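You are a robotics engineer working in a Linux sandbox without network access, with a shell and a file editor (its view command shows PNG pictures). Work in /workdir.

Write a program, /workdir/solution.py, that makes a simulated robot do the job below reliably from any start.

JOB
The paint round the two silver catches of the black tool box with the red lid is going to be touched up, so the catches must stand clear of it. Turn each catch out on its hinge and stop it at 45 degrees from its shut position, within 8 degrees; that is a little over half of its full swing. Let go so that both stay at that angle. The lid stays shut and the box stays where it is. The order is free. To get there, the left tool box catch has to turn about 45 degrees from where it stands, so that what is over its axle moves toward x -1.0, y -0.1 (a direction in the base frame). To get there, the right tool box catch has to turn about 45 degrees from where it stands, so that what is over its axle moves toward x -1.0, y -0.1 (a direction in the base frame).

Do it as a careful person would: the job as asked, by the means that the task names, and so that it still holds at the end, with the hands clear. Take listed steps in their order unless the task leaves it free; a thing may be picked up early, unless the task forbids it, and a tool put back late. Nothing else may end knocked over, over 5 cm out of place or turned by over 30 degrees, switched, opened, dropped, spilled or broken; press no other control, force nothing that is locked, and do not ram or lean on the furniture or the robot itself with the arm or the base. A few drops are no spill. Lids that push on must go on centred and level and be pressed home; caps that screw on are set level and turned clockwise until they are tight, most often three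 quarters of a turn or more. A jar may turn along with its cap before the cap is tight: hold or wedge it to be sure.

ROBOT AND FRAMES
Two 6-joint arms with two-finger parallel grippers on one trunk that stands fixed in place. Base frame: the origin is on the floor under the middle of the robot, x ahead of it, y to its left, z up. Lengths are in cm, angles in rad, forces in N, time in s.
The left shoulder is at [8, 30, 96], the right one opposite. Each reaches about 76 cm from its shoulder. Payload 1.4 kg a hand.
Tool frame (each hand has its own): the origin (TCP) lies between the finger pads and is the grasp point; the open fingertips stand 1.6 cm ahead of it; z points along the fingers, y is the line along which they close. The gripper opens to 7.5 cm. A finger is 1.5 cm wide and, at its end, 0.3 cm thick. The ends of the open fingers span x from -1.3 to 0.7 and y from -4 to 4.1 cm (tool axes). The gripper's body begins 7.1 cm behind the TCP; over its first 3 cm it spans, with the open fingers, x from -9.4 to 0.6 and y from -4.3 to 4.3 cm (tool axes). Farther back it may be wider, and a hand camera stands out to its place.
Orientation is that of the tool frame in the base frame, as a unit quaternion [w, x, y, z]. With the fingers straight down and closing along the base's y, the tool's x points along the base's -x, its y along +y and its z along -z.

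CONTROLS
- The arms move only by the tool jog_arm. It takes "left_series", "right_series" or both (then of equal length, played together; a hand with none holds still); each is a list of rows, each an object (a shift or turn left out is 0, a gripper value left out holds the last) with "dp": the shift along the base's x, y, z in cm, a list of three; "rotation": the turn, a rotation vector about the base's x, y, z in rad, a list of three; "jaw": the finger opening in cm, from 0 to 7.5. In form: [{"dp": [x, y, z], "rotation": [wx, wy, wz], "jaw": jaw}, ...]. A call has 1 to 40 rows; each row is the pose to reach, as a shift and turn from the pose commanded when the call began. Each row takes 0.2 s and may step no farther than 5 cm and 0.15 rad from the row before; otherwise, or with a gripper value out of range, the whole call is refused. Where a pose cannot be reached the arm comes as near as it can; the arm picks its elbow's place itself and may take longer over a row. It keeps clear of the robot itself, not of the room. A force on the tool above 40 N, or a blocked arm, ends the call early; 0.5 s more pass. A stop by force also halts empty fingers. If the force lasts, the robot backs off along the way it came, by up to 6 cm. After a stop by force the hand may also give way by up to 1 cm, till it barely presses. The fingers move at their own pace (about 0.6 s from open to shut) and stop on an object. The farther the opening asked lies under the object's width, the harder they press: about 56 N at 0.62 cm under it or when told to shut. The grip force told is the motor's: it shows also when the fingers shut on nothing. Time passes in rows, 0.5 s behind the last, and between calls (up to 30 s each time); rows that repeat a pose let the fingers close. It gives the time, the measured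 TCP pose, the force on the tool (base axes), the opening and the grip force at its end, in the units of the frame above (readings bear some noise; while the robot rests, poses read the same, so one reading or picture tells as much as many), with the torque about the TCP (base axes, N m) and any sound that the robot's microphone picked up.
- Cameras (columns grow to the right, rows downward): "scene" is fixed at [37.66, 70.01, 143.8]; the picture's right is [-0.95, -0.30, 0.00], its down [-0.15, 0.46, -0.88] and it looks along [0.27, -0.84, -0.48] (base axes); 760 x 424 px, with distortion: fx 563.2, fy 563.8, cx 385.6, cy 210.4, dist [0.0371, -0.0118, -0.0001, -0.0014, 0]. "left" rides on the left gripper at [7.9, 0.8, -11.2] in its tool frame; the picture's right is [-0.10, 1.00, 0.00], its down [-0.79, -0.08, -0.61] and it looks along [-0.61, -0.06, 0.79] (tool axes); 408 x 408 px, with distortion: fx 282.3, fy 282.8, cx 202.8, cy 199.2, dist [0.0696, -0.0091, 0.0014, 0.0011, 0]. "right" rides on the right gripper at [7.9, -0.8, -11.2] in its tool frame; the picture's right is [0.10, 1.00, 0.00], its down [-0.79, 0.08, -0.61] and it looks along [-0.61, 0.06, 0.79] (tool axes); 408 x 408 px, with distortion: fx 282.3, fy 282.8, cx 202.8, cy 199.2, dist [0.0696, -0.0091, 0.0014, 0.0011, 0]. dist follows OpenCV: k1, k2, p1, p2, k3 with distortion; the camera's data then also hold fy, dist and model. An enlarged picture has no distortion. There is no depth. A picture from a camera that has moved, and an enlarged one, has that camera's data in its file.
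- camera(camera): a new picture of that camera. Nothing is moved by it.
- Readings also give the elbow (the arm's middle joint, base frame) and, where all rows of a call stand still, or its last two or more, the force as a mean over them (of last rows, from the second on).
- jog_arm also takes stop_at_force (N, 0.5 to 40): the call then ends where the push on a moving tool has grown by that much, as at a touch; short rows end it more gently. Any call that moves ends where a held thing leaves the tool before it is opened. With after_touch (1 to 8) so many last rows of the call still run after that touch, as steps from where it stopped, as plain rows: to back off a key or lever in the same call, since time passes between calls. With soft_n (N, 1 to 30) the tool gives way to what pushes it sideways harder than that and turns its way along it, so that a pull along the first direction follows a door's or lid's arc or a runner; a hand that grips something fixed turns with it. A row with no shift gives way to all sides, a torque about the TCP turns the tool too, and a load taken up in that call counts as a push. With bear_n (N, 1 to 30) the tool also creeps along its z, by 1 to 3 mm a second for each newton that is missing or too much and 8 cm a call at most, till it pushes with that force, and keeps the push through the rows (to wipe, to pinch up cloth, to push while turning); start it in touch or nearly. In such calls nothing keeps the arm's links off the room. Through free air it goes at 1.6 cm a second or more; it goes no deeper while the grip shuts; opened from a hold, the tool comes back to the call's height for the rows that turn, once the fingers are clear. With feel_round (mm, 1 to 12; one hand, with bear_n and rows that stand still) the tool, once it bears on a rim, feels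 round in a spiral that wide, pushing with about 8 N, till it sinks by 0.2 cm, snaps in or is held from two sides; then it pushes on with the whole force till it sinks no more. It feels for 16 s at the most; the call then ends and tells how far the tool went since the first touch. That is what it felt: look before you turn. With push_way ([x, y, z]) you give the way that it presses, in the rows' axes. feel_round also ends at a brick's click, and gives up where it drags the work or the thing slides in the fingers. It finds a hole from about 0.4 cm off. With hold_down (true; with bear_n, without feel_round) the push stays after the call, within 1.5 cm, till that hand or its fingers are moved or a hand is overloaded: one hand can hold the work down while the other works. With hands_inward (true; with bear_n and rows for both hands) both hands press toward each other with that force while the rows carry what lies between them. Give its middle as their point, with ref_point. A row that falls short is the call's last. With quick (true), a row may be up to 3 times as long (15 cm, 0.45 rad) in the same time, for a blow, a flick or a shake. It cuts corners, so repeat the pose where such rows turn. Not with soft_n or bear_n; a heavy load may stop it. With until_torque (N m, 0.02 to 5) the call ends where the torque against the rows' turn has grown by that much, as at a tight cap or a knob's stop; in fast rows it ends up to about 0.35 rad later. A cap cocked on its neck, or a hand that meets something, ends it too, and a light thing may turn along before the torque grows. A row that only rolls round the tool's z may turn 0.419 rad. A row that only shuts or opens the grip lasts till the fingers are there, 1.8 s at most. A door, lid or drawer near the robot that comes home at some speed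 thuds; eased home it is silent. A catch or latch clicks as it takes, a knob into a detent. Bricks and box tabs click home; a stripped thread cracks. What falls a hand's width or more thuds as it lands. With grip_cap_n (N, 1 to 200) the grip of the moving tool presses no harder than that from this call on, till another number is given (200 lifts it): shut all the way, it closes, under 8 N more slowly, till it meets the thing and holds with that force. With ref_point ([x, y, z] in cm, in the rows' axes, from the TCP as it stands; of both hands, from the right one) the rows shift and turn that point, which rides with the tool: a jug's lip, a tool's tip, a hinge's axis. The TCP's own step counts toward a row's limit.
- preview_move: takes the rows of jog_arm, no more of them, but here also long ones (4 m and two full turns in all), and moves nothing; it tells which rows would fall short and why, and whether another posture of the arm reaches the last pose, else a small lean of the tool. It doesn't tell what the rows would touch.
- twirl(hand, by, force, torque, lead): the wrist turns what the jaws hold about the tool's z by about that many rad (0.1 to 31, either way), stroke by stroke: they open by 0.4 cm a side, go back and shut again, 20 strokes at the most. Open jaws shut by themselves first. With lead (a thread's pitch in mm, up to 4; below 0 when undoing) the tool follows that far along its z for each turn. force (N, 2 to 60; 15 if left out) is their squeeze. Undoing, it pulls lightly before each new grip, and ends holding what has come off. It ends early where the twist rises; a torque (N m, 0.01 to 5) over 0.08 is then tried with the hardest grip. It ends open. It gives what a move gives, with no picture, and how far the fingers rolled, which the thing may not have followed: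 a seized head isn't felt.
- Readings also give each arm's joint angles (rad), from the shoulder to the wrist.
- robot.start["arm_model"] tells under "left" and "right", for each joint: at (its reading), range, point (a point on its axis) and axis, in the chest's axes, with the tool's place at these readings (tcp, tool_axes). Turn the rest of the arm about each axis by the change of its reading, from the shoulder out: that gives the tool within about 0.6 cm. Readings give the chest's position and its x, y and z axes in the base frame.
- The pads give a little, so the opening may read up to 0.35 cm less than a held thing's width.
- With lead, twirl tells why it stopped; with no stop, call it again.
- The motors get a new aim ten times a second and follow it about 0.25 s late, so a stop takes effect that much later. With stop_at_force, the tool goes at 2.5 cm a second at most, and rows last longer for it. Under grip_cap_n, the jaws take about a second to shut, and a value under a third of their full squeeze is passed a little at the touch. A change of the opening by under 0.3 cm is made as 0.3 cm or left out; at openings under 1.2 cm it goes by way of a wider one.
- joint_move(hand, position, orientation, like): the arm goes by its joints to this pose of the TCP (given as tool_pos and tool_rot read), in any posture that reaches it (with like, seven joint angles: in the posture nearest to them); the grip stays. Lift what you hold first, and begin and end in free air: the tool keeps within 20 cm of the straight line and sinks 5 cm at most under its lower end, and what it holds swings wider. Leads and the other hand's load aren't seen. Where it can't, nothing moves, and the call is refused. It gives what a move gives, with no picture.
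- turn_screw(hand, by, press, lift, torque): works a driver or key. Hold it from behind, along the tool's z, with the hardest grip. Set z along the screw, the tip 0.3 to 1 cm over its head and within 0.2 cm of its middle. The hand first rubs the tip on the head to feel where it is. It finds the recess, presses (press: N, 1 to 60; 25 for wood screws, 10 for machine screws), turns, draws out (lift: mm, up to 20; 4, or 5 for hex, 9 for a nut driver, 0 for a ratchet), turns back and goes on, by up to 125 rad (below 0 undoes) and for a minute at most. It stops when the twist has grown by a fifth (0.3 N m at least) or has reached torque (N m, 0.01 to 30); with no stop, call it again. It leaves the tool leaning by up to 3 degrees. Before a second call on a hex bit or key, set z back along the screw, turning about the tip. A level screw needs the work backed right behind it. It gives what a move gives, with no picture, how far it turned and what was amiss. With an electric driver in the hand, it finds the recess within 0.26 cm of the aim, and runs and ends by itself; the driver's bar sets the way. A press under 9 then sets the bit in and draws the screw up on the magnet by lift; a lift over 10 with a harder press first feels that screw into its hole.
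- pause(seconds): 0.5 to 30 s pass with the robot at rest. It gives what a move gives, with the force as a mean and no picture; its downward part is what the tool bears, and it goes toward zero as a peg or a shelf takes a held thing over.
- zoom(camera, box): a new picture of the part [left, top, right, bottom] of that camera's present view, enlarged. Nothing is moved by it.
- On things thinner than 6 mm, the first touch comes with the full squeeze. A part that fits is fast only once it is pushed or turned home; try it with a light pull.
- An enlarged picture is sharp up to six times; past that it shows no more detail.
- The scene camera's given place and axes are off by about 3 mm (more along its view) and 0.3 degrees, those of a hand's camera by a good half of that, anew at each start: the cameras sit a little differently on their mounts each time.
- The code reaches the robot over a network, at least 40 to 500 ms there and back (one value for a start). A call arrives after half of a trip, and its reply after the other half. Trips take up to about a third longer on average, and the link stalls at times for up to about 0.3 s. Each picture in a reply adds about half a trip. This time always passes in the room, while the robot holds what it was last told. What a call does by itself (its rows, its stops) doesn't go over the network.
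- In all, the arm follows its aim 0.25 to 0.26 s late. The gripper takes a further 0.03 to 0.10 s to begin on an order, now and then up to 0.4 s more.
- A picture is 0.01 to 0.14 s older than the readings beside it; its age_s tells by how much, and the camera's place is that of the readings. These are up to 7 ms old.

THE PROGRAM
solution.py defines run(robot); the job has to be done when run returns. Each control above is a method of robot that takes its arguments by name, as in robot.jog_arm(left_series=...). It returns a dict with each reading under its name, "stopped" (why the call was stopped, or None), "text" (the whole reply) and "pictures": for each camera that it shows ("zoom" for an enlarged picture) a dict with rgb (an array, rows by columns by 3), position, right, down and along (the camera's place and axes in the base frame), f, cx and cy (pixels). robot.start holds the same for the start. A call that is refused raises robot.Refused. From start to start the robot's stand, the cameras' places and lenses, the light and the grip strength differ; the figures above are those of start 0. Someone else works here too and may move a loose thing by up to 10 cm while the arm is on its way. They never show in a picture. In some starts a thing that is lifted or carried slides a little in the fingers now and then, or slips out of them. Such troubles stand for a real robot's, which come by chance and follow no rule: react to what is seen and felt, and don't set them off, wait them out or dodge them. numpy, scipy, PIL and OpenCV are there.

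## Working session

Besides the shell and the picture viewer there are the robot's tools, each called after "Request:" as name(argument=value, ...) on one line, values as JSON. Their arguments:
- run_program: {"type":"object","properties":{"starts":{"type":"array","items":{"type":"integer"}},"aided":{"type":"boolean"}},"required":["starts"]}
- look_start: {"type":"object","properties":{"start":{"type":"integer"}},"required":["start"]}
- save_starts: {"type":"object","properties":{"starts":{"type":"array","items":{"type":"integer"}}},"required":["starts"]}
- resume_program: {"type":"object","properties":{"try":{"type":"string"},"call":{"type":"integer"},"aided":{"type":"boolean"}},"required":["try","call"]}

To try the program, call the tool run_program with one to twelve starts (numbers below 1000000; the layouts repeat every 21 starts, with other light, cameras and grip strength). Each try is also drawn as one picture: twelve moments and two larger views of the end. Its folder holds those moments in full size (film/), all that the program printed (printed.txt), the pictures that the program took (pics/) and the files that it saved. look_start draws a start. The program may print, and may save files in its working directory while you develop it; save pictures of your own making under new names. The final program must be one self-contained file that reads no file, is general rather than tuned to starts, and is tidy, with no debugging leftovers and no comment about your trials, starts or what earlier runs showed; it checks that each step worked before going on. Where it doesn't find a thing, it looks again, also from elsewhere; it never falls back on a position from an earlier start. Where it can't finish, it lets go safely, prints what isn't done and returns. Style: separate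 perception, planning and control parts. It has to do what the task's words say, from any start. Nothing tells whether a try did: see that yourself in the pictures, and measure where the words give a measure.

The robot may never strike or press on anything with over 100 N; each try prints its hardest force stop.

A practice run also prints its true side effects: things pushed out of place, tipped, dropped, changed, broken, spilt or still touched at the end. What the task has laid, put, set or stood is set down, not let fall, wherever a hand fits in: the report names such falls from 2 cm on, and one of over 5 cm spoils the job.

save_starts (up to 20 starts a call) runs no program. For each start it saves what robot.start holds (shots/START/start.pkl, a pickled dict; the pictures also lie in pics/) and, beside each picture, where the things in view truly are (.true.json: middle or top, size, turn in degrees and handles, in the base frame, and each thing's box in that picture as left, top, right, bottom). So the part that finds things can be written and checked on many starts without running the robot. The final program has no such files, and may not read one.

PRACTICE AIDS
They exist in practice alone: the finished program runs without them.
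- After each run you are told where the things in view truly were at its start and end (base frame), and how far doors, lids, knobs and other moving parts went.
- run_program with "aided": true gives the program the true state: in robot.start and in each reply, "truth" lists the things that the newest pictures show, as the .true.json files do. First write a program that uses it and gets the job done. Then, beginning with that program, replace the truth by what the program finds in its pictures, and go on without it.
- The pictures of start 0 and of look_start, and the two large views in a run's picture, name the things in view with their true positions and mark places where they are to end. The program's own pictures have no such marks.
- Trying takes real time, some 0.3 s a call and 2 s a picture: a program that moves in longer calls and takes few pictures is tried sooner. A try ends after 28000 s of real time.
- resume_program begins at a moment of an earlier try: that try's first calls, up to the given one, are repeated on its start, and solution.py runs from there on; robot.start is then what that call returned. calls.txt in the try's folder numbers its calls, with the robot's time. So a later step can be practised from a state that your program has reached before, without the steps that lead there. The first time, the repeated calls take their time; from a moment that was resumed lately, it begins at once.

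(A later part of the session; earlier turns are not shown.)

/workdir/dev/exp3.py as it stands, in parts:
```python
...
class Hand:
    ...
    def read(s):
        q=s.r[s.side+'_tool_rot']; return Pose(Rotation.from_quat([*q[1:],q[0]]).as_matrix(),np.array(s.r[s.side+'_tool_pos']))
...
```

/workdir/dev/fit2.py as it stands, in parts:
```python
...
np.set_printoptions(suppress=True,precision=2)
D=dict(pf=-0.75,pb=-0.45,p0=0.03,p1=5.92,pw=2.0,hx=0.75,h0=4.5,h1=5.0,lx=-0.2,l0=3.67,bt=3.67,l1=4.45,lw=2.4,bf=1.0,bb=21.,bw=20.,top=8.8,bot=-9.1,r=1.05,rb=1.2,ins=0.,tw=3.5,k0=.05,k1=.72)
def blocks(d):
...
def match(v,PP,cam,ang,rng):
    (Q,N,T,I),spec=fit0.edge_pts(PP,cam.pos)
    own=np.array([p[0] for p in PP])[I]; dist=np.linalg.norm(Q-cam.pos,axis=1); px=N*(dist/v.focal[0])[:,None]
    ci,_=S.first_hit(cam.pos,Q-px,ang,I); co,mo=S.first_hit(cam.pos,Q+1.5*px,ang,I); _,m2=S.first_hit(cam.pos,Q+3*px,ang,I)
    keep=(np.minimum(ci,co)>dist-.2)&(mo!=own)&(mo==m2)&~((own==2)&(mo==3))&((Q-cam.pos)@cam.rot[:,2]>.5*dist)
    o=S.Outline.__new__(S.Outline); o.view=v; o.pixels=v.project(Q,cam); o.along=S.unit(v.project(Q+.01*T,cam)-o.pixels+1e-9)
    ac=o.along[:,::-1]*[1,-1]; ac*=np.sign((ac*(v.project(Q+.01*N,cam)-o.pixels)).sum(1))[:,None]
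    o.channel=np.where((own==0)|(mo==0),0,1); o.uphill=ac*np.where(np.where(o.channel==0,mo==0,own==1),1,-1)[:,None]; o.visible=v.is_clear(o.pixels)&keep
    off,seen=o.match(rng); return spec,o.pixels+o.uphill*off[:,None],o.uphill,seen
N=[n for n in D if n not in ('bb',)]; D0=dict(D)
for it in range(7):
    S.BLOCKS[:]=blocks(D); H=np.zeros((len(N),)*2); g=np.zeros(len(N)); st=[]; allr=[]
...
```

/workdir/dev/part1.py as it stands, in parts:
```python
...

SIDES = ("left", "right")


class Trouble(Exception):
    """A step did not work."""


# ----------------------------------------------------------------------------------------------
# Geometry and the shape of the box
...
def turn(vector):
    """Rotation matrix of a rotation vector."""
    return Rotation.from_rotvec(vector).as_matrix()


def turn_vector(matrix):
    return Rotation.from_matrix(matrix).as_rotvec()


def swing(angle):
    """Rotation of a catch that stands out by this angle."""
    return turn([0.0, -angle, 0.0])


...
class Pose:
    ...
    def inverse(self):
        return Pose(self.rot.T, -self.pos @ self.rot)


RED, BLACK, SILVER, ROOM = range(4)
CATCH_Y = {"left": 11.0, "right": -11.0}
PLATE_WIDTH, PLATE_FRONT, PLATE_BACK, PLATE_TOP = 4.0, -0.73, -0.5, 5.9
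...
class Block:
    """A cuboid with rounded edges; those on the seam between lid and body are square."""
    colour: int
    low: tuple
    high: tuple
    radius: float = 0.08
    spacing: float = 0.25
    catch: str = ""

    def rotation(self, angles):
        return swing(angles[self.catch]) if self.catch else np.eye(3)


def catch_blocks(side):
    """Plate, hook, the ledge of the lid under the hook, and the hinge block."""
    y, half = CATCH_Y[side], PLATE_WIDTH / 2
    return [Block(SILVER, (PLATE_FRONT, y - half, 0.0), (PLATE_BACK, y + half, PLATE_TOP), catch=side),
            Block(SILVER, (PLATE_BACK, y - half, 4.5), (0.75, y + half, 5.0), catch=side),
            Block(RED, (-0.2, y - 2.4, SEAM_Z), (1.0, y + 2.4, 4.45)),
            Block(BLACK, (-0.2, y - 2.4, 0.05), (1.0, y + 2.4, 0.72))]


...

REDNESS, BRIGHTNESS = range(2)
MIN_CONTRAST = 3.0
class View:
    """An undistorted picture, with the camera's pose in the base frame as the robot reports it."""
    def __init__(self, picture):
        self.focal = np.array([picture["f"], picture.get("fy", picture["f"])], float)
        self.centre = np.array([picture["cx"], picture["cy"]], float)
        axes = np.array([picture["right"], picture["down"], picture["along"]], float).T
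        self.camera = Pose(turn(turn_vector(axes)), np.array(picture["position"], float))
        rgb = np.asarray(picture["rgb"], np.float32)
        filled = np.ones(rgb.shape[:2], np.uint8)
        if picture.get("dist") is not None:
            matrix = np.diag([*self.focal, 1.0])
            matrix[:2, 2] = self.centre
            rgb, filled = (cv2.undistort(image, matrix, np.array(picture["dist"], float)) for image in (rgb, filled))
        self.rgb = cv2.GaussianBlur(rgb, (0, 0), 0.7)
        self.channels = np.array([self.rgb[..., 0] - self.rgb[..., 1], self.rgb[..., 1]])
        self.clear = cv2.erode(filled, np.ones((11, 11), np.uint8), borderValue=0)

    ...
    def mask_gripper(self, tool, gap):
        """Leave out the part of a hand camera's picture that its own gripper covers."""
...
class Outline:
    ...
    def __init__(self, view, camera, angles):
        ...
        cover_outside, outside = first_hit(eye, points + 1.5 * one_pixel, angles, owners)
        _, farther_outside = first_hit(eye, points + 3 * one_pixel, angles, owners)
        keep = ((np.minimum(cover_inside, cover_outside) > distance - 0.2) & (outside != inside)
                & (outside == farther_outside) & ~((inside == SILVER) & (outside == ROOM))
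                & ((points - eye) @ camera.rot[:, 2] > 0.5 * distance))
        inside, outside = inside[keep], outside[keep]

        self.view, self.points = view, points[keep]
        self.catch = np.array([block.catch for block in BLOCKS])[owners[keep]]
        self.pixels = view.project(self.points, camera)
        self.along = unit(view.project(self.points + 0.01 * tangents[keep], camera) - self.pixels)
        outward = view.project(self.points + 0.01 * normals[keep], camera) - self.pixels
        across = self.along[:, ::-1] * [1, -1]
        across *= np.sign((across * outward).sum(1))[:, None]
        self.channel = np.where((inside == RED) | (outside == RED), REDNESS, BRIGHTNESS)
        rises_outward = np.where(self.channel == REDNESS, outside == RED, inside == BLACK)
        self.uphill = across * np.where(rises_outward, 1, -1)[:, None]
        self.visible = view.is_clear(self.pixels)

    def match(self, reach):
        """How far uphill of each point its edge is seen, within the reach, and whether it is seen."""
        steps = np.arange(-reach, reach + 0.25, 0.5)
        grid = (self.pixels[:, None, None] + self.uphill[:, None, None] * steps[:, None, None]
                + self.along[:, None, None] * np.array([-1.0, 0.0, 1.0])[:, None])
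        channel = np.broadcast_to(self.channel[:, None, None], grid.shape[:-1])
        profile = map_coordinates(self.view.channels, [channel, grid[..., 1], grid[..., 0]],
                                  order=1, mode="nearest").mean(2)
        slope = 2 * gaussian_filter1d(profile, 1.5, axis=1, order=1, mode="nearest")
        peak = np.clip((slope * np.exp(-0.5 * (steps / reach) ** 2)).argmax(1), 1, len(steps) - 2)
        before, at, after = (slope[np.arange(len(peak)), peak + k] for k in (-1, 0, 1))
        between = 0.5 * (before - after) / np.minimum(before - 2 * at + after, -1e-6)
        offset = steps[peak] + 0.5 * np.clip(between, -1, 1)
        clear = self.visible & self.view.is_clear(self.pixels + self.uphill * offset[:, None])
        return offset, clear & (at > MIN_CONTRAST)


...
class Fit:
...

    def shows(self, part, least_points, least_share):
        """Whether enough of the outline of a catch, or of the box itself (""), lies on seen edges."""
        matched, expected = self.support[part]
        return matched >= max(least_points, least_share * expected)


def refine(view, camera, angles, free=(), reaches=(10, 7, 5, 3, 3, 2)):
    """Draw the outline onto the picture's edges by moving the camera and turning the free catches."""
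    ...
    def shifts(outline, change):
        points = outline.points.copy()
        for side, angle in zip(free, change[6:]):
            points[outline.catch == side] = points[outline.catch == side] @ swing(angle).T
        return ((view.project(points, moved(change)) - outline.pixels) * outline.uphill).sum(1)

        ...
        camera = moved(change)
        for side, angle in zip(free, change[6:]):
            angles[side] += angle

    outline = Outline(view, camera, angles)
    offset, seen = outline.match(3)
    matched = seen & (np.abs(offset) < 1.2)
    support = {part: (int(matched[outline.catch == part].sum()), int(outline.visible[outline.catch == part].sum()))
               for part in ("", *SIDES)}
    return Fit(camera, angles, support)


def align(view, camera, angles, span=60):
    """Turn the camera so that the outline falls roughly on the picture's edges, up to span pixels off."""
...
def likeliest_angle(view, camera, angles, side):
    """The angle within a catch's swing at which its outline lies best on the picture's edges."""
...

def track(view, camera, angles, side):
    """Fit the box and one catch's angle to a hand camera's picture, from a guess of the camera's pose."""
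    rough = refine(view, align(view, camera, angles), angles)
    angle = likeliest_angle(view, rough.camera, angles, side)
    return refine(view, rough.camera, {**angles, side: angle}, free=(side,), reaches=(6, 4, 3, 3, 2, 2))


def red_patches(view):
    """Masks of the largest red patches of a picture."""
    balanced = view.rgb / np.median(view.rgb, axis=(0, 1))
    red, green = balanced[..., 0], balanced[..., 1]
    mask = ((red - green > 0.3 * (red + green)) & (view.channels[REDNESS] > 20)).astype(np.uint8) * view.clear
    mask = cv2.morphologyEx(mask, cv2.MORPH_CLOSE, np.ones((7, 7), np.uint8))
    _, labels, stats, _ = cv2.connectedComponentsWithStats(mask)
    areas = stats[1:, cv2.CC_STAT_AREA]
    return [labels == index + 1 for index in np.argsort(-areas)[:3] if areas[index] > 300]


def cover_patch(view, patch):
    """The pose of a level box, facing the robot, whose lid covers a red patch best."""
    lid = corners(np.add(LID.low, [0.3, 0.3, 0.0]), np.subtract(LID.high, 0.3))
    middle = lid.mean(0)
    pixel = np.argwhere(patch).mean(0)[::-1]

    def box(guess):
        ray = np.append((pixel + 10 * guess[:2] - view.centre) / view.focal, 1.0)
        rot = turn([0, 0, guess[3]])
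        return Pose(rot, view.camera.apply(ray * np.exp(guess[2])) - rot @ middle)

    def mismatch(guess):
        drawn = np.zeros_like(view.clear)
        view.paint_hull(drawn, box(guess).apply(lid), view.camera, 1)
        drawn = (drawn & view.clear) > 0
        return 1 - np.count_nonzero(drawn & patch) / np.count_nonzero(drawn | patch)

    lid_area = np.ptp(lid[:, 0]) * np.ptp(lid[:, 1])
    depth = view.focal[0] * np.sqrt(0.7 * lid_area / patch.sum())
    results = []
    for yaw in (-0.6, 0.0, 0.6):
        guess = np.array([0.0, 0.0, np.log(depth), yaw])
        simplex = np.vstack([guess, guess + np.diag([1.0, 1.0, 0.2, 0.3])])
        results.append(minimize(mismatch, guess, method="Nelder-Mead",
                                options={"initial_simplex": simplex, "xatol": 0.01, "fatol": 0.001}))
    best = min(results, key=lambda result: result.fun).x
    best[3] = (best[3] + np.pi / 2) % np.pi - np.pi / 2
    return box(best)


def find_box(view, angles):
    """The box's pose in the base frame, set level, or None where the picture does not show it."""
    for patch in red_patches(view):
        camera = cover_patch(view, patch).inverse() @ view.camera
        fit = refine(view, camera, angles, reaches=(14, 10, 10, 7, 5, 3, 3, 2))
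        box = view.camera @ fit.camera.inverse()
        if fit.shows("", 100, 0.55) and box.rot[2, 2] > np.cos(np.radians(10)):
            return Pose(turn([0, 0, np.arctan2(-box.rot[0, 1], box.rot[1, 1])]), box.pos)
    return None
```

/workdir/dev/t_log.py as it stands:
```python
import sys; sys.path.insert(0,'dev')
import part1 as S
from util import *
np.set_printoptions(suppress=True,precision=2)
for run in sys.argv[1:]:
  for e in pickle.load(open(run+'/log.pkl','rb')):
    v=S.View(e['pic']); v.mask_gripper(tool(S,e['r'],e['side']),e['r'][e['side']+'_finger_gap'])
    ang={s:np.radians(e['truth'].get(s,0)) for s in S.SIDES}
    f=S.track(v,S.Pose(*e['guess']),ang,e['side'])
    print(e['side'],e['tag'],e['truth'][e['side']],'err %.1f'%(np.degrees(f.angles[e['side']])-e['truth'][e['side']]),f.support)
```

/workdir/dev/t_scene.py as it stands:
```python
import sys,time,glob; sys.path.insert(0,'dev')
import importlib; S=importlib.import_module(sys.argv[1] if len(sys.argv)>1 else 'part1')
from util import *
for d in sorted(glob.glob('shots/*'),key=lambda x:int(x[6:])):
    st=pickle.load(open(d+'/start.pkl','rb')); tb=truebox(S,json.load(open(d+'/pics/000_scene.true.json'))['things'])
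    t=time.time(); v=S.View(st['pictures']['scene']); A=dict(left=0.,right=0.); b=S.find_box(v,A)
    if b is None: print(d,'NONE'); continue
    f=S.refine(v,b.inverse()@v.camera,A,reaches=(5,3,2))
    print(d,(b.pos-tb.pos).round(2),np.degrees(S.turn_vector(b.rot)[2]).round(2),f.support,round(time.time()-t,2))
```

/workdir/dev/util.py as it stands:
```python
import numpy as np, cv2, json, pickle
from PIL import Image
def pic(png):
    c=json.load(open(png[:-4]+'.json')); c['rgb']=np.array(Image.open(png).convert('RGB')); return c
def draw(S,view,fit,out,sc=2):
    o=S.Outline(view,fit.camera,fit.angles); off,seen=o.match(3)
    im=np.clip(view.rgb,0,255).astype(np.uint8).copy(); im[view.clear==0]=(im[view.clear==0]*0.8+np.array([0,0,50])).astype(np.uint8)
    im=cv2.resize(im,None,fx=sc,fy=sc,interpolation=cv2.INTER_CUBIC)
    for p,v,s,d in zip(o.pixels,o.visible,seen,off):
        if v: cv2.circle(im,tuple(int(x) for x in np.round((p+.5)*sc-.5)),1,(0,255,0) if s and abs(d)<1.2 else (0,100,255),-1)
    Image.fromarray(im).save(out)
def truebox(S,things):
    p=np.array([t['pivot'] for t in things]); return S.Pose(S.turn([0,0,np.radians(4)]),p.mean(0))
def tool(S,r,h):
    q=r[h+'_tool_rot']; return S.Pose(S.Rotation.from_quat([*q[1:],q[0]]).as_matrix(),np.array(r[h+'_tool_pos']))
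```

View /tmp/a.png

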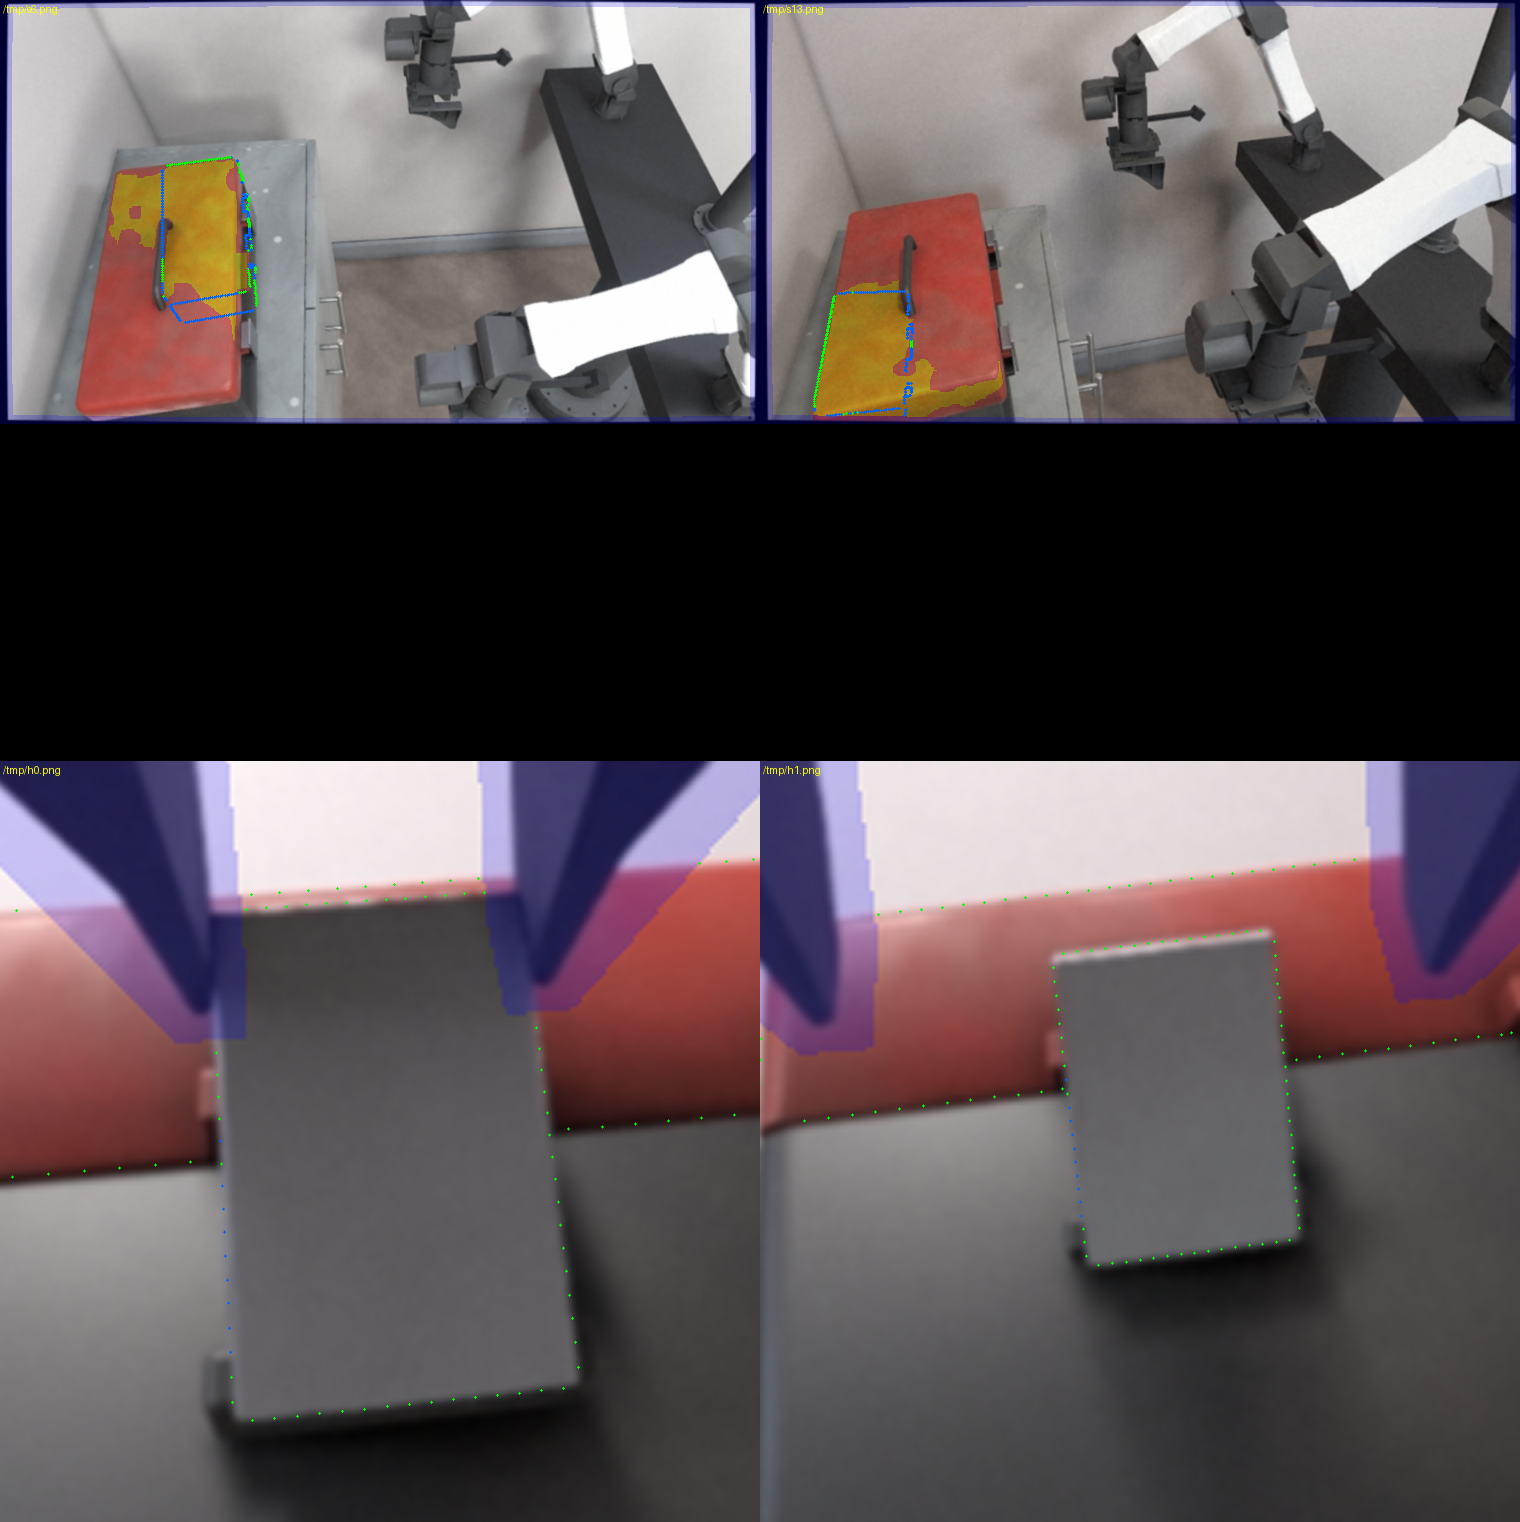

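```bash
cd /workdir; python3 - <<'EOF'
s=open('dev/part1.py').read()
s=s.replace('REDNESS, BRIGHTNESS = range(2)','REDNESS, RED_SHARE, BRIGHTNESS = range(3)')
s=s.replace('''        self.channels = np.array([self.rgb[..., 0] - self.rgb[..., 1], self.rgb[..., 1]])
''','''        red, green = self.rgb[..., 0], self.rgb[..., 1]
        self.channels = np.array([red - green, 150 * (red - green) / (red + green + 10), green])
''')
s=s.replace('''        self.channel = np.where((inside == RED) | (outside == RED), REDNESS, BRIGHTNESS)
        rises_outward = np.where(self.channel == REDNESS, outside == RED, inside == BLACK)
''','''        red, black, silver = ((inside == colour) | (outside == colour) for colour in (RED, BLACK, SILVER))
        self.channel = np.select([red & black, red], [RED_SHARE, REDNESS], BRIGHTNESS)
        self.either_way = silver & black  # a sheen can make the black paint the brighter one
        rises_outward = np.where(red, outside == RED, inside == BLACK)
''')
s=s.replace('''        peak = np.clip((slope''','''        slope = np.where(self.either_way[:, None], np.maximum(slope, -0.7 * slope), slope)
        peak = np.clip((slope''')
a=s.index('def red_patches'); b=s.index('def cover_patch')
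s=s[:a]+'''def red_patches(view):
    """Masks of the largest red patches of a picture, by several measures of what counts as red."""
    balanced = view.rgb / np.median(view.rgb, axis=(0, 1))
    red, green = balanced[..., 0], balanced[..., 1]
    for share in (0.2, 0.3, 0.12):
        mask = ((red - green > share * (red + green)) & (view.channels[REDNESS] > 15)).astype(np.uint8)
        mask = cv2.morphologyEx(mask & view.clear, cv2.MORPH_CLOSE, np.ones((7, 7), np.uint8))
        _, labels, stats, _ = cv2.connectedComponentsWithStats(mask)
        areas = stats[1:, cv2.CC_STAT_AREA]
        yield from (labels == index + 1 for index in np.argsort(-areas)[:3] if areas[index] > 300)


'''+s[b:]
open('dev/part1.py','w').write(s)
s=open('dev/fit2.py').read()
s=s.replace("o.channel=np.where((own==0)|(mo==0),0,1); o.uphill=ac*np.where(np.where(o.channel==0,mo==0,own==1),1,-1)[:,None]","red,black,silver=((own==c)|(mo==c) for c in (0,1,2)); o.channel=np.select([red&black,red],[1,0],2); o.either_way=silver&black; o.uphill=ac*np.where(np.where(red,mo==0,own==1),1,-1)[:,None]")
s=s.replace("pf=-0.75,pb=-0.45,p0=0.03,p1=5.92","pf=-0.75,pb=-0.45,p0=0.0,p1=5.9").replace("l0=3.67,bt=3.67","l0=3.55,bt=3.5").replace("top=8.8,bot=-9.1,r=1.05,rb=1.2","top=8.7,bot=-9.0,r=1.0,rb=1.0").replace('range(7)','range(5)')
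open('dev/fit2.py','w').write(s)
EOF
python3 dev/t_scene.py | cut -c1-110; python3 dev/fit2.py runs/005_start0 runs/006_start* | tail -2
```

```text
shots/0 [ 0.2  -0.13  0.14] 4.11 {'': (351, 360), 'left': (59, 78), 'right': (62, 77)} 0.26
shots/1 [-0.11 -0.4  -0.39] 3.8 {'': (387, 388), 'left': (77, 77), 'right': (63, 76)} 0.23
shots/2 [-0.48  0.07 -0.59] 3.85 {'': (296, 316), 'left': (58, 77), 'right': (17, 42)} 0.22
shots/3 [ 0.1   0.04 -0.71] 4.14 {'': (379, 391), 'left': (77, 79), 'right': (75, 85)} 0.22
shots/4 [ 0.06 -0.07 -0.07] 3.99 {'': (239, 254), 'left': (15, 21), 'right': (3, 20)} 0.23
shots/5 [ 0.7  -0.13  0.04] 3.73 {'': (310, 393), 'left': (71, 76), 'right': (77, 77)} 0.22
shots/6 [-0.54  0.13 -0.42] 3.87 {'': (286, 294), 'left': (38, 49), 'right': (22, 40)} 0.23
shots/7 [-0.19  0.24 -0.22] 4.01 {'': (380, 393), 'left': (56, 58), 'right': (56, 59)} 0.22
shots/8 [0.75 0.81 0.08] 4.15 {'': (299, 318), 'left': (58, 77), 'right': (23, 48)} 0.23
shots/9 [ 0.24 -0.44  0.02] 4.08 {'': (384, 391), 'left': (75, 76), 'right': (68, 77)} 0.23
shots/10 [ 0.31 -0.33  0.75] 3.86 {'': (372, 393), 'left': (65, 78), 'right': (60, 79)} 0.23
shots/11 [ 0.23 -0.33  0.71] 3.96 {'': (389, 392), 'left': (72, 78), 'right': (72, 76)} 0.22
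shots/12 [-0.23  0.2  -0.28] 4.17 {'': (390, 392), 'left': (72, 78), 'right': (65, 76)} 0.23
shots/13 [ 0.5  -0.77 -0.65] 4.05 {'': (228, 238), 'left': (21, 22), 'right': (2, 23)} 0.23
shots/14 [-0.08  0.27  0.18] 4.19 {'': (366, 392), 'left': (70, 77), 'right': (62, 75)} 0.22
shots/15 [-0.27  0.36 -0.66] 4.17 {'': (384, 394), 'left': (77, 77), 'right': (71, 78)} 0.23
shots/16 [ 0.1  -0.58  0.8 ] 3.95 {'': (349, 391), 'left': (82, 88), 'right': (71, 76)} 0.22
shots/17 [ 1.05 -0.1   0.07] 4.3 {'': (362, 392), 'left': (78, 78), 'right': (66, 79)} 0.25
shots/18 [ 0.27  0.18 -0.57] 4.06 {'': (366, 391), 'left': (68, 77), 'right': (65, 78)} 0.23
shots/19 [ 0.16 -0.68 -0.06] 4.06 {'': (355, 392), 'left': (68, 75), 'right': (70, 73)} 0.24
0.164 {'pf': -0.749, 'pb': -0.524, 'p0': -0.08, 'p1': 5.802, 'pw': 2.004, 'hx': 0.774, 'h0': 4.502, 'h1': 4.967, 'lx': -0.315, 'l0': 3.385, 'bt': 3.449, 'l1': 4.388, 'lw': 2.535, 'bf': 1.124, 'bw': 19.831, 'top': 8.557, 'bot': -8.943, 'r': 0.677, 'rb': 0.785, 'ins': -0.038, 'tw': 3.56, 'k0': 0.05, 'k1': 0.72}
0.164 {'pf': -0.75, 'pb': -0.521, 'p0': -0.079, 'p1': 5.803, 'pw': 2.004, 'hx': 0.778, 'h0': 4.501, 'h1': 4.967, 'lx': -0.307, 'l0': 3.385, 'bt': 3.446, 'l1': 4.389, 'lw': 2.561, 'bf': 1.119, 'bw': 19.828, 'top': 8.553, 'bot': -8.943, 'r': 0.676, 'rb': 0.793, 'ins': -0.04, 'tw': 3.564, 'k0': 0.05, 'k1': 0.72}
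```

```bash
cd /workdir; cat > solution.py <<'EOF'
import numpy as np
def run(robot):
    for x in (30,36.5,37.5,38.2,39,40,42):
        o=robot.preview_move(right_series=[dict(dp=[x,26.2,6.3],rotation=[0,-np.pi/2,0])])
        print(x,{k:v for k,v in o.items() if k not in('truth','pictures')})
    o=robot.preview_move(right_series=[dict(dp=[20,26.2,6.3],rotation=[0,-np.pi/2,0]),dict(dp=[41,26.2,6.3],rotation=[0,-np.pi/2,0])]); print(o)
EOF
```

```text
(no output)
```

Request:
run_program(starts=[0], aided=true)

```text
start 0: the program ran to its end; ended at 2 s after 8 calls; force stops 0; side effects: none; picture: runs/007_start0/film.png
truly, at the start (base frame, cm): left tool box catch middle [75.9, 18.2, 92.2], turned to 0.0 degrees (shut 0.0, open 80.0); right tool box catch middle [77.4, -3.8, 92.2], turned to 0.0 degrees (shut 0.0, open 80.0)
truly, at the end (base frame, cm): left tool box catch middle [75.9, 18.2, 92.2], turned to 0.0 degrees (shut 0.0, open 80.0); right tool box catch middle [77.4, -3.8, 92.2], turned to 0.0 degrees (shut 0.0, open 80.0)
truly, parts that move: left tool box catch turns from 0 (shut) to 80 (open) degrees: 0 at the start, 0 to 0 on the way, 0 at the end; right tool box catch turns from 0 (shut) to 80 (open) degrees: 0 at the start, 0 to 0 on the way, 0 at the end
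30 {'stopped': None, 'text': 'every row is in reach', 'every row is in reach': ''}
36.5 {'stopped': None, 'text': 'every row is in reach', 'every row is in reach': ''}
37.5 {'stopped': None, 'text': 'every row is in reach', 'every row is in reach': ''}
38.2 {'stopped': None, 'text': 'every row is in reach', 'every row is in reach': ''}
39 {'stopped': None, 'text': 'right hand would fall short: row 1 (row 1: the arm is stretched; short by 1.1 cm and 0.035 rad; no clear posture reaches the last pose from here)', 'right hand would fall short': 'row 1 (row 1: the arm is stretched; short by 1.1 cm and 0.035 rad; no clear posture reaches the last pose from here)'}
40 {'stopped': None, 'text': 'right hand would fall short: row 1 (row 1: the arm is stretched; short by 2.3 cm and 0.07 rad; no clear posture reaches the last pose from here)', 'right hand would fall short': 'row 1 (row 1: the arm is stretched; short by 2.3 cm and 0.07 rad; no clear posture reaches the last pose from here)'}
42 {'stopped': None, 'text': 'right hand would fall short: row 1 (row 1: the arm is stretched; short by 5.0 cm and 0.157 rad; no clear posture reaches the last pose from here)', 'right hand would fall short': 'row 1 (row 1: the arm is stretched; short by 5.0 cm and 0.157 rad; no clear posture reaches the last pose from here)'}
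{'stopped': None, 'text': 'right hand would fall short: row 2 (row 2: the arm is stretched; short by 3.2 cm and 0.0 rad; no clear posture reaches the last pose from here)', 'right hand would fall short': 'row 2 (row 2: the arm is stretched; short by 3.2 cm and 0.0 rad; no clear posture reaches the last pose from here)', 'truth': [{'name': 'left tool box catch', 'centre': [75.9, 18.2, 92.2], 'handles': [[75.7, 18.2, 94.2]], 'moves': 'turns', 'axis': [0.07, -1.0, 0.0], 'pivot': [76.3, 18.2, 89.1], 'now': 0.0, 'shut_open': [0.0, 80.0]}, {'name': 'right tool box catch', 'centre': [77.4, -3.8, 92.2], 'handles': [[77.2, -3.8, 94.2]], 'moves': 'turns', 'axis': [0.07, -1.0, 0.0], 'pivot': [77.8, -3.7, 89.1], 'now': 0.0, 'shut_open': [0.0, 80.0]}], 'pictures': {}}
```

```bash
cd /workdir; cat runs/007*/printed.txt | cut -c1-900; cat runs/007*/calls.txt
```

```text
30 {'stopped': None, 'text': 'every row is in reach', 'every row is in reach': ''}
36.5 {'stopped': None, 'text': 'every row is in reach', 'every row is in reach': ''}
37.5 {'stopped': None, 'text': 'every row is in reach', 'every row is in reach': ''}
38.2 {'stopped': None, 'text': 'every row is in reach', 'every row is in reach': ''}
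39 {'stopped': None, 'text': 'right hand would fall short: row 1 (row 1: the arm is stretched; short by 1.1 cm and 0.035 rad; no clear posture reaches the last pose from here)', 'right hand would fall short': 'row 1 (row 1: the arm is stretched; short by 1.1 cm and 0.035 rad; no clear posture reaches the last pose from here)'}
40 {'stopped': None, 'text': 'right hand would fall short: row 1 (row 1: the arm is stretched; short by 2.3 cm and 0.07 rad; no clear posture reaches the last pose from here)', 'right hand would fall short': 'row 1 (row 1: the arm is stretched; short by 2.3 cm and 0.07 rad; no clear posture reaches the last pose from here)'}
42 {'stopped': None, 'text': 'right hand would fall short: row 1 (row 1: the arm is stretched; short by 5.0 cm and 0.157 rad; no clear posture reaches the last pose from here)', 'right hand would fall short': 'row 1 (row 1: the arm is stretched; short by 5.0 cm and 0.157 rad; no clear posture reaches the last pose from here)'}
{'stopped': None, 'text': 'right hand would fall short: row 2 (row 2: the arm is stretched; short by 3.2 cm and 0.0 rad; no clear posture reaches the last pose from here)', 'right hand would fall short': 'row 2 (row 2: the arm is stretched; short by 3.2 cm and 0.0 rad; no clear posture reaches the last pose from here)', 'truth': [{'name': 'left tool box catch', 'centre': [75.9, 18.2, 92.2], 'handles': [[75.7, 18.2, 94.2]], 'moves': 'turns', 'axis': [0.07, -1.0, 0.0], 'pivot': [76.3, 18.2, 89.1], 'now': 0.0, 'shut_open': [0.0, 80.0]}, {'name': 'right tool box catch', 'centre': [77.4, -3.8, 92.2], 'handles': [[77.2, -3.8, 94.2]], 'moves': 'turns', 'axis': [0.07, -1.0, 0.0], 'pivot': [77.8, -3.7, 89.1], 'now': 0.0, 'shut_open': [0.0, 80.0]}], 'pictures': {}}
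1 0.1 s preview_move
2 0.3 s preview_move
3 0.6 s preview_move
4 0.8 s preview_move
5 1.0 s preview_move
6 1.2 s preview_move
7 1.4 s preview_move
8 1.6 s preview_move
```

```bash
cd /workdir; python3 - <<'EOF'
s=open('dev/part1.py').read()
a=s.index('def track('); b=s.index('def red_patches')
s=s[:a]+'''def track(view, camera, angles, side):
    """Fit the box and one catch's angle to a hand camera's picture, from a guess of both."""
    rough = refine(view, align(view, camera, angles), angles, free=(side,))
    other_start = {**angles, side: likeliest_angle(view, rough.camera, angles, side)}
    fits = [refine(view, rough.camera, start, free=(side,)) for start in (rough.angles, other_start)]
    return max(fits, key=lambda fit: fit.share("") + fit.share(side))


'''+s[b:]
s=s.replace('''    def shows(self, part, least_points, least_share):
        """Whether enough of the outline of a catch, or of the box itself (""), lies on seen edges."""
        matched, expected = self.support[part]
        return matched >= max(least_points, least_share * expected)
''','''    def share(self, part):
        """The share of a part's outline that lies on seen edges; too short an outline counts as less."""
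        matched, expected = self.support[part]
        return matched / max(expected, 40)
''')
s=s.replace('fit.shows("", 100, 0.55)','fit.share("") > 0.55')
s=s.replace('fit.share("")','fit.share(BOX)').replace('for part in ("", *SIDES)','for part in (BOX, *SIDES)').replace('    catch: str = ""\n','    part: str = BOX\n')
s=s.replace('SIDES = ("left", "right")\n','SIDES = ("left", "right")\nBOX = "box"\n')
s=s.replace('swing(angles[self.catch]) if self.catch else np.eye(3)','np.eye(3) if self.part == BOX else swing(angles[self.part])').replace('catch=side','part=side').replace('block.catch','block.part').replace('self.catch','self.part').replace('outline.catch','outline.part')
s=s.replace('''class Trouble(Exception):
    """A step did not work."""


''','')
open('dev/part1.py','w').write(s)
s=open('dev/fit2.py').read().replace('catch=s','part=s'); open('dev/fit2.py','w').write(s)
EOF
cat > dev/part2.py <<'EOF'


# ----------------------------------------------------------------------------------------------
# Planning: poses of the tool in the box frame
# ----------------------------------------------------------------------------------------------

GOAL = np.radians(45)
TOLERANCE = np.radians(8)
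GOOD_ENOUGH = np.radians(3.5)
STROKE = np.radians(12)
PINCH_STANDOFF = 0.8
PINCH_WINDOW = np.array([0.3, 0.35, 0.25])
APPROACH_STANDOFFS = (5.5, 2.2, 0.0)


@dataclass(frozen=True)
class Pinch:
    """How far from the hinge and how hard the plate is pinched.

    It is held above the lid's ledge, which is wider, and so lightly that it swivels between the
    pads: the box is loose, and a stiff grip would drag it along.
    """
    radius: float = 5.6
    force: float = 5.0

    def adjusted(self, higher, harder):
        return Pinch(float(np.clip(self.radius + higher, 5.1, 6.1)), float(np.clip(self.force + harder, 3, 8)))

    def point(self, side, angle):
        return swing(angle) @ [(PLATE_FRONT + PLATE_BACK) / 2, CATCH_Y[side], self.radius]

    def pose(self, side, angle, attitude, standoff=0.0):
        return Pose(attitude, self.point(side, angle) - (PINCH_STANDOFF + standoff) * attitude[:, 2])

    def arc(self, side, start, end):
        """Shifts that carry the pinched point round the hinge from one angle to another."""
        count = int(np.ceil(abs(end - start) / np.radians(2.5)))
        return [self.point(side, angle) - self.point(side, start) for angle in np.linspace(start, end, count + 1)[1:]]


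def attitude(pitch, yaw=0.0):
    """The fingers point ahead, pitched down and turned left by these angles, and close sideways."""
    return turn([0, 0, yaw]) @ turn([0, np.pi / 2 + pitch, 0])


def pinch_attitudes(side):
    """Square to the box first, then leaning more and more into line with the arm to reach farther."""
    inward = -1 if side == "left" else 1
    return [attitude(-lean, inward * lean) for lean in (0.0, 0.06, 0.12)]


def viewpoints(side):
    """A far and a near pose from which the hand's camera sees the catch and the box round it."""
    return [Pose(attitude(0.35), np.array([-16.0, CATCH_Y[side], 4.0])),
            Pose(attitude(0.1), np.array([-10.0, CATCH_Y[side], 3.5]))]


def search_poses(home):
    """Poses in the base frame, above a hand's resting place, from which its camera looks round ahead."""
    return [Pose(attitude(0.9, yaw), home.pos + [0.0, 0.0, 15.0]) for yaw in (0.0, 0.5, -0.5)]


def straight_line(start, goal, step):
    """Poses from the start to the goal, evenly spaced so that each fits into one row of a move."""
    shift, rotation = goal.pos - start.pos, turn_vector(goal.rot @ start.rot.T)
    count = int(np.clip(np.ceil(max(np.linalg.norm(shift) / step, np.linalg.norm(rotation) / 0.1)), 1, 38))
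    return [Pose(turn(share * rotation) @ start.rot, start.pos + share * shift)
            for share in np.arange(1, count + 1) / count]


# ----------------------------------------------------------------------------------------------
# Control
# ----------------------------------------------------------------------------------------------

OPEN_GAP = 7.5
ATTEMPTS = 6


class Trouble(Exception):
    """A step did not work; higher and harder tell how to change the pinch for the next attempt."""

    def __init__(self, what, higher=0.0, harder=0.0):
        super().__init__(what)
        self.higher, self.harder = higher, harder


class Lost(Trouble):
    """The box is not where it was last seen."""


class Hand:
    """One arm with its gripper and camera. It keeps the error of its readings, as last seen."""

    def __init__(self, robot, side):
        self.robot, self.side = robot, side
        self.take_readings(robot.start)
        self.home = self.reported
        self.mount = self.home.inverse() @ View(robot.start["pictures"][side]).camera
        self.correct(self.reported)

    def take_readings(self, reply):
        w, x, y, z = reply[f"{self.side}_tool_rot"]
        self.reported = Pose(Rotation.from_quat([x, y, z, w]).as_matrix(), np.array(reply[f"{self.side}_tool_pos"]))
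        self.gap = reply[f"{self.side}_finger_gap"]

    def correct(self, seen):
        """Note that the tool is truly at this pose."""
        self.offset, self.tilt = seen.pos - self.reported.pos, seen.rot @ self.reported.rot.T

    @property
    def pose(self):
        return Pose(self.tilt @ self.reported.rot, self.reported.pos + self.offset)

    def rows(self, poses):
        here = self.pose
        return [{"dp": (pose.pos - here.pos).tolist(), "rotation": turn_vector(pose.rot @ here.rot.T).tolist()}
                for pose in poses]

    def jog(self, rows, **options):
        reply = self.robot.jog_arm(**{f"{self.side}_series": rows + rows[-1:]}, **options)
        self.take_readings(reply)
        if reply["stopped"]:
            raise Trouble(f"the arm was stopped: {reply['stopped']}")

    def move(self, goal):
        self.jog(self.rows(straight_line(self.pose, goal, 3.0)))

    def creep(self, goal):
        self.jog(self.rows(straight_line(self.pose, goal, 0.5)), stop_at_force=15)

    def shift(self, shifts):
        self.jog([{"dp": shift.tolist()} for shift in shifts])

    def reaches(self, goal):
        reply = self.robot.preview_move(**{f"{self.side}_series": self.rows([goal])})
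        return "fall short" not in reply["text"]

    def shut(self, force):
        self.jog([{"jaw": 0.0}] * 3, grip_cap_n=force)

    def open(self):
        if self.gap < OPEN_GAP - 0.3:
            self.jog([{"jaw": OPEN_GAP}] * 3)

    def go_home(self):
        self.correct(self.reported)
        if np.linalg.norm(self.pose.pos - self.home.pos) > 3:
            self.move(self.home)

    def view(self):
        view = View(self.robot.camera(camera=self.side)["pictures"][self.side])
        self.reported = view.camera @ self.mount.inverse()
        view.mask_gripper(self.reported, self.gap)
        return view


class Job:
    """Sets the catches one after the other, each with the hand on its side."""

    def __init__(self, robot):
        self.robot = robot
        self.hands = {side: Hand(robot, side) for side in SIDES}
        self.angles = dict.fromkeys(SIDES, 0.0)
        self.box = None

    def views(self):
        """Pictures to look for the box in: the scene camera's, then the hands' as they look round."""
        for _ in range(2):
            yield View(self.robot.camera(camera="scene")["pictures"]["scene"])
        for hand in self.hands.values():
            for pose in search_poses(hand.home):
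                hand.move(pose)
                yield hand.view()

    def survey(self):
        """Find the box anew, from rest and back to rest."""
        self.rest()
        boxes = (find_box(view, self.angles) for view in self.views())
        self.box = next((box for box in boxes if box is not None), None)
        self.rest()
        if self.box is None:
            raise Lost("no camera shows the tool box")

    def look(self, hand):
        """Correct the hand's pose and its catch's angle by a new picture of its camera."""
        for _ in range(2):
            view = hand.view()
            fit = track(view, self.box.inverse() @ hand.pose @ hand.mount, self.angles, hand.side)
            seen = self.box @ fit.camera @ hand.mount.inverse()
            plausible = (np.linalg.norm(seen.pos - hand.reported.pos) < 7
                         and np.linalg.norm(turn_vector(seen.rot @ hand.reported.rot.T)) < np.radians(14))
            if plausible and min(fit.share(BOX), fit.share(hand.side)) > 0.5:
                hand.correct(seen)
                self.angles = fit.angles
                return fit.angles[hand.side]
        raise Lost("the hand's camera does not show the catch where it should be")

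    def measure(self, hand):
        """The angle of the free catch, as the mean of two views."""
        angles = []
        for pose in viewpoints(hand.side):
            hand.move(self.box @ pose)
            angles.append(self.look(hand))
        if np.ptp(angles) > TOLERANCE and min(abs(np.subtract(angles, GOAL))) < TOLERANCE:
            raise Trouble("two views disagree on the angle")
        return np.mean(angles)

    def pinch_error(self, hand, pinch, rot):
        """Where the tool is against where it should be to pinch the plate, in the box's axes."""
        return (self.box.inverse() @ hand.pose).pos - pinch.pose(hand.side, self.angles[hand.side], rot).pos

    def choose_attitude(self, hand, pinch):
        for spare_reach in (1.5, 0.0):
            for rot in pinch_attitudes(hand.side):
                if hand.reaches(self.box @ pinch.pose(hand.side, self.angles[hand.side], rot, -spare_reach)):
                    return rot
        raise Trouble("the catch is out of reach")

    def approach(self, hand, pinch, rot):
        """Bring the open fingers to both sides of the plate's top, correcting by a look after each step."""
        for standoff in APPROACH_STANDOFFS + (0.0, 0.0):
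            hand.creep(self.box @ pinch.pose(hand.side, self.angles[hand.side], rot, standoff))
            self.look(hand)
            if np.all(np.abs(self.pinch_error(hand, pinch, rot)) < PINCH_WINDOW):
                return
        raise Trouble("the fingers did not come to rest beside the plate")

    def check_hold(self, hand, pinch, rot):
        if hand.gap > PLATE_WIDTH + 0.4:
            raise Trouble("the fingers met something wider than the plate", higher=0.25)
        if hand.gap < PLATE_WIDTH - 0.5 or np.linalg.norm(self.pinch_error(hand, pinch, rot)) > 1.2:
            raise Trouble("the plate slipped from the fingers", higher=-0.2, harder=1.0)

    def draw_round(self, hand, pinch, rot):
        """Pinch the plate and swing it to the goal in short strokes, watching the angle and the box."""
        hand.shut(pinch.force)
        angle = self.look(hand)
        self.check_hold(hand, pinch, rot)
        way, first_offset = np.sign(GOAL - angle), hand.offset
        for _ in range(10):
            rest = way * (GOAL - angle)
            if rest < np.radians(1.5):
                return
            arc = pinch.arc(hand.side, angle, angle + way * min(rest, STROKE))
            hand.shift([self.box.rot @ shift for shift in arc])
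            angle = self.look(hand)
            if np.linalg.norm((hand.offset - first_offset)[:2]) > 0.7:
                raise Trouble("the box began to slide", higher=0.15, harder=-1.5)
            self.check_hold(hand, pinch, rot)
        raise Trouble("the catch does not follow the fingers", harder=1.0)

    def let_go(self, hand):
        """Open the fingers and draw them straight back, clear of the catch's swing."""
        hand.open()
        if self.box is not None:
            depth = (self.box.inverse() @ hand.pose).pos[0] + 9.0
            if depth > 0:
                hand.move(Pose(hand.pose.rot, hand.pose.pos + self.box.rot @ [-depth - 1.0, 0.0, 1.0]))

    def rest(self):
        for hand in self.hands.values():
            self.let_go(hand)
            hand.go_home()

    def set_catch(self, side):
        """Work on one catch until it is measured to stand at the goal; returns the last angle measured."""
        hand, pinch, lost, angle = self.hands[side], Pinch(), True, None
        for attempts_left in range(ATTEMPTS, -1, -1):
            try:
                self.let_go(hand)
                if lost:
                    self.survey()
                    lost = False
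                angle = self.measure(hand)
                if abs(angle - GOAL) < GOOD_ENOUGH or not attempts_left:
                    break
                angle = None
                rot = self.choose_attitude(hand, pinch)
                self.approach(hand, pinch, rot)
                self.draw_round(hand, pinch, rot)
            except (Trouble, self.robot.Refused) as trouble:
                print(f"{side} catch: {trouble}")
                if isinstance(trouble, Trouble):
                    pinch = pinch.adjusted(trouble.higher, trouble.harder)
                lost = lost or isinstance(trouble, Lost)
        return angle


def run(robot):
    job = Job(robot)
    angles = {side: job.set_catch(side) for side in SIDES}
    try:
        job.rest()
    except (Trouble, robot.Refused) as trouble:
        print(f"The hands did not get back to rest: {trouble}")
    for side, angle in angles.items():
        if angle is None:
            print(f"NOT DONE: the {side} catch could not be set and measured.")
        else:
            verdict = "Done" if abs(angle - GOAL) < TOLERANCE else "NOT DONE"
            print(f"{verdict}: the {side} catch stands at {np.degrees(angle):.1f} degrees.")
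EOF
cat > dev/debug.py <<'EOF'


# ---- development only ----
import pickle
np.set_printoptions(suppress=True,precision=2)
LOG=[]; LAST={}
_run=run; _track=track; _look=Job.look; _jog=Hand.jog; _choose=Job.choose_attitude
def track(view,camera,angles,side):
    f=_track(view,camera,angles,side); LAST['fit']=f
    o=LAST['cam']; tr={t['name'].split()[0]:t['now'] for t in o.get('truth',[]) if 'catch' in t['name']}
    LAST['tr']=(tr.get(side),[t['pivot'][:2] for t in o.get('truth',[]) if 'catch' in t['name']])
    LOG.append(dict(tag='',side=side,pic=o['pictures'][side],r=LAST[side],truth=tr,angles=dict(angles),guess=(camera.rot,camera.pos),fit=(f.camera.rot,f.camera.pos)))
    return f
def look(s,h):
    try: return _look(s,h)
    finally:
        f=LAST['fit']; print('   LOOK',h.side,(s.box.inverse()@h.pose).pos,'off',h.offset,np.degrees(turn_vector(h.tilt)),'ang %.1f'%np.degrees(f.angles[h.side]),'TRUE',*LAST['tr'],'%.2f %.2f'%(f.share(BOX),f.share(h.side)))
Job.look=look
def choose(s,h,p):
    r=_choose(s,h,p); print('attitude',r[:,2]); return r
Job.choose_attitude=choose
class Spy:
    def __init__(s,r): s.r=r; s.start=r.start; s.Refused=r.Refused
    def camera(s,**k): o=s.r.camera(**k); LAST['cam']=o; return o
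    def preview_move(s,**k): return s.r.preview_move(**k)
    def jog_arm(s,**k):
        o=s.r.jog_arm(**k); h='left' if 'left_series' in k else 'right'
        LAST[h]={a:b for a,b in o.items() if a!='pictures'}
        print('jog',h,np.array(k[h+'_series'][-1].get('dp',[])),o[h+'_tool_pos'],'F',o[h+'_contact_force'],'gap',o[h+'_finger_gap'],o[h+'_finger_force'],'q4',o[h+'_joint angles'][3],o['stopped'] or '')
        return o
def run(robot):
    try: _run(Spy(robot))
    finally: pickle.dump(LOG,open('log.pkl','wb'))
EOF
cat dev/part1.py dev/part2.py dev/debug.py > solution.py; python3 -c "import solution"; python3 dev/t_log.py runs/005_start0 runs/006_start* | cut -c1-100 | awk '{print $1,$2,$3,$5,$7,$8}' | paste - - - 
```

```text
left far 0.0 1.2 (222, 233),	left mid 0.0 1.0 (113, 120),	left n7 0.0 0.0 (92, 95),
left n3 0.0 0.1 (73, 78),	left n1 0.0 0.0 (48, 64),	left n1 0.0 -0.0 (48, 64),
left grip 0.2 -0.2 (49, 66),	left pull 4.7 -0.6 (53, 67),	left pull 14.7 -1.6 (69, 74),
left pull 28.7 -5.4 (78, 80),	left pull 39.3 -4.9 (86, 87),	left pull 47.8 -3.8 (88, 89),
left open 47.9 -2.9 (86, 89),	left b9 47.9 -2.7 (105, 106),	left mid 47.9 -4.6 (121, 123),
left mid2 47.9 -3.1 (157, 161),	left far 47.9 -3.0 (230, 256),	right far 0.0 -1.0 (255, 266),
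right mid 0.0 3.0 (106, 129),	right n7 0.0 -0.2 (90, 97),	right n3 0.0 0.0 (65, 77),
right n1 0.0 -0.1 (49, 68),	right n1 0.0 -0.2 (47, 68),	right grip 0.2 -0.3 (50, 67),
right pull 4.8 -0.8 (54, 68),	right pull 9.0 -1.2 (66, 71),	right pull 11.2 -1.4 (68, 72),
right pull 15.1 -1.9 (73, 76),	right pull 24.6 -5.0 (81, 81),	right open 24.6 -5.2 (72, 82),
right b9 24.6 -3.2 (98, 99),	right mid 24.6 -2.4 (115, 115),	right mid2 24.6 -2.9 (151, 167),
right far 24.6 -1.7 (241, 253),	left far 0.0 0.9 (223, 238),	left n7 0.0 0.5 (98, 101),
left n3 0.0 -0.0 (69, 76),	left n1 0.0 -0.0 (51, 66),	left grip -0.0 -0.2 (54, 69),
left pull 5.6 -0.7 (59, 71),	left pull 15.1 -1.5 (69, 74),	left pull 25.5 -5.0 (79, 80),
left pull 38.7 -6.9 (87, 87),	left open 38.7 -3.0 (86, 86),	left b9 38.7 -2.4 (108, 108),
left mid2 38.7 -2.7 (152, 155),	right far 0.0 0.3 (241, 265),	right n7 0.0 -0.3 (106, 106),
right n3 0.0 -0.0 (68, 76),	right n1 0.0 -0.0 (47, 66),	right grip 0.2 -0.3 (49, 68),
right pull 6.5 -1.0 (59, 71),	right pull 16.2 -2.6 (72, 77),	right pull 25.9 -5.3 (82, 83),
right pull 37.9 -6.0 (89, 89),	right open 38.0 -3.9 (89, 89),	right b9 38.0 -2.2 (106, 109),
right mid2 38.0 -3.0 (145, 148),	left far 0.0 1.4 (238, 260),	left n7 0.0 -0.1 (105, 105),
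left n3 0.0 0.1 (69, 76),	left n1 0.0 -0.0 (52, 67),	left grip -0.0 -0.3 (53, 67),
left pull 4.3 -0.5 (57, 68),	left pull 13.1 -1.6 (67, 74),	left pull 22.3 -3.7 (76, 78),
left pull 34.9 -9.9 (83, 83),	left open 35.0 -3.8 (84, 84),	left b9 35.0 -3.1 (110, 110),
left mid2 35.0 -4.0 (164, 170),	right far 0.0 0.7 (246, 270),	right n7 0.0 -0.3 (98, 102),
right n3 0.0 -0.2 (67, 75),	right n1 0.0 -0.1 (45, 65),	right grip -0.0 -0.1 (48, 66),
right pull 4.8 -0.5 (60, 69),	right pull 15.8 -2.2 (65, 75),	right pull 24.9 -4.9 (79, 79),
right pull 39.4 -4.4 (85, 87),	right open 39.6 -4.1 (91, 92),	right b9 39.6 -2.6 (100, 108),
right mid2 39.6 -2.6 (149, 155),		
```

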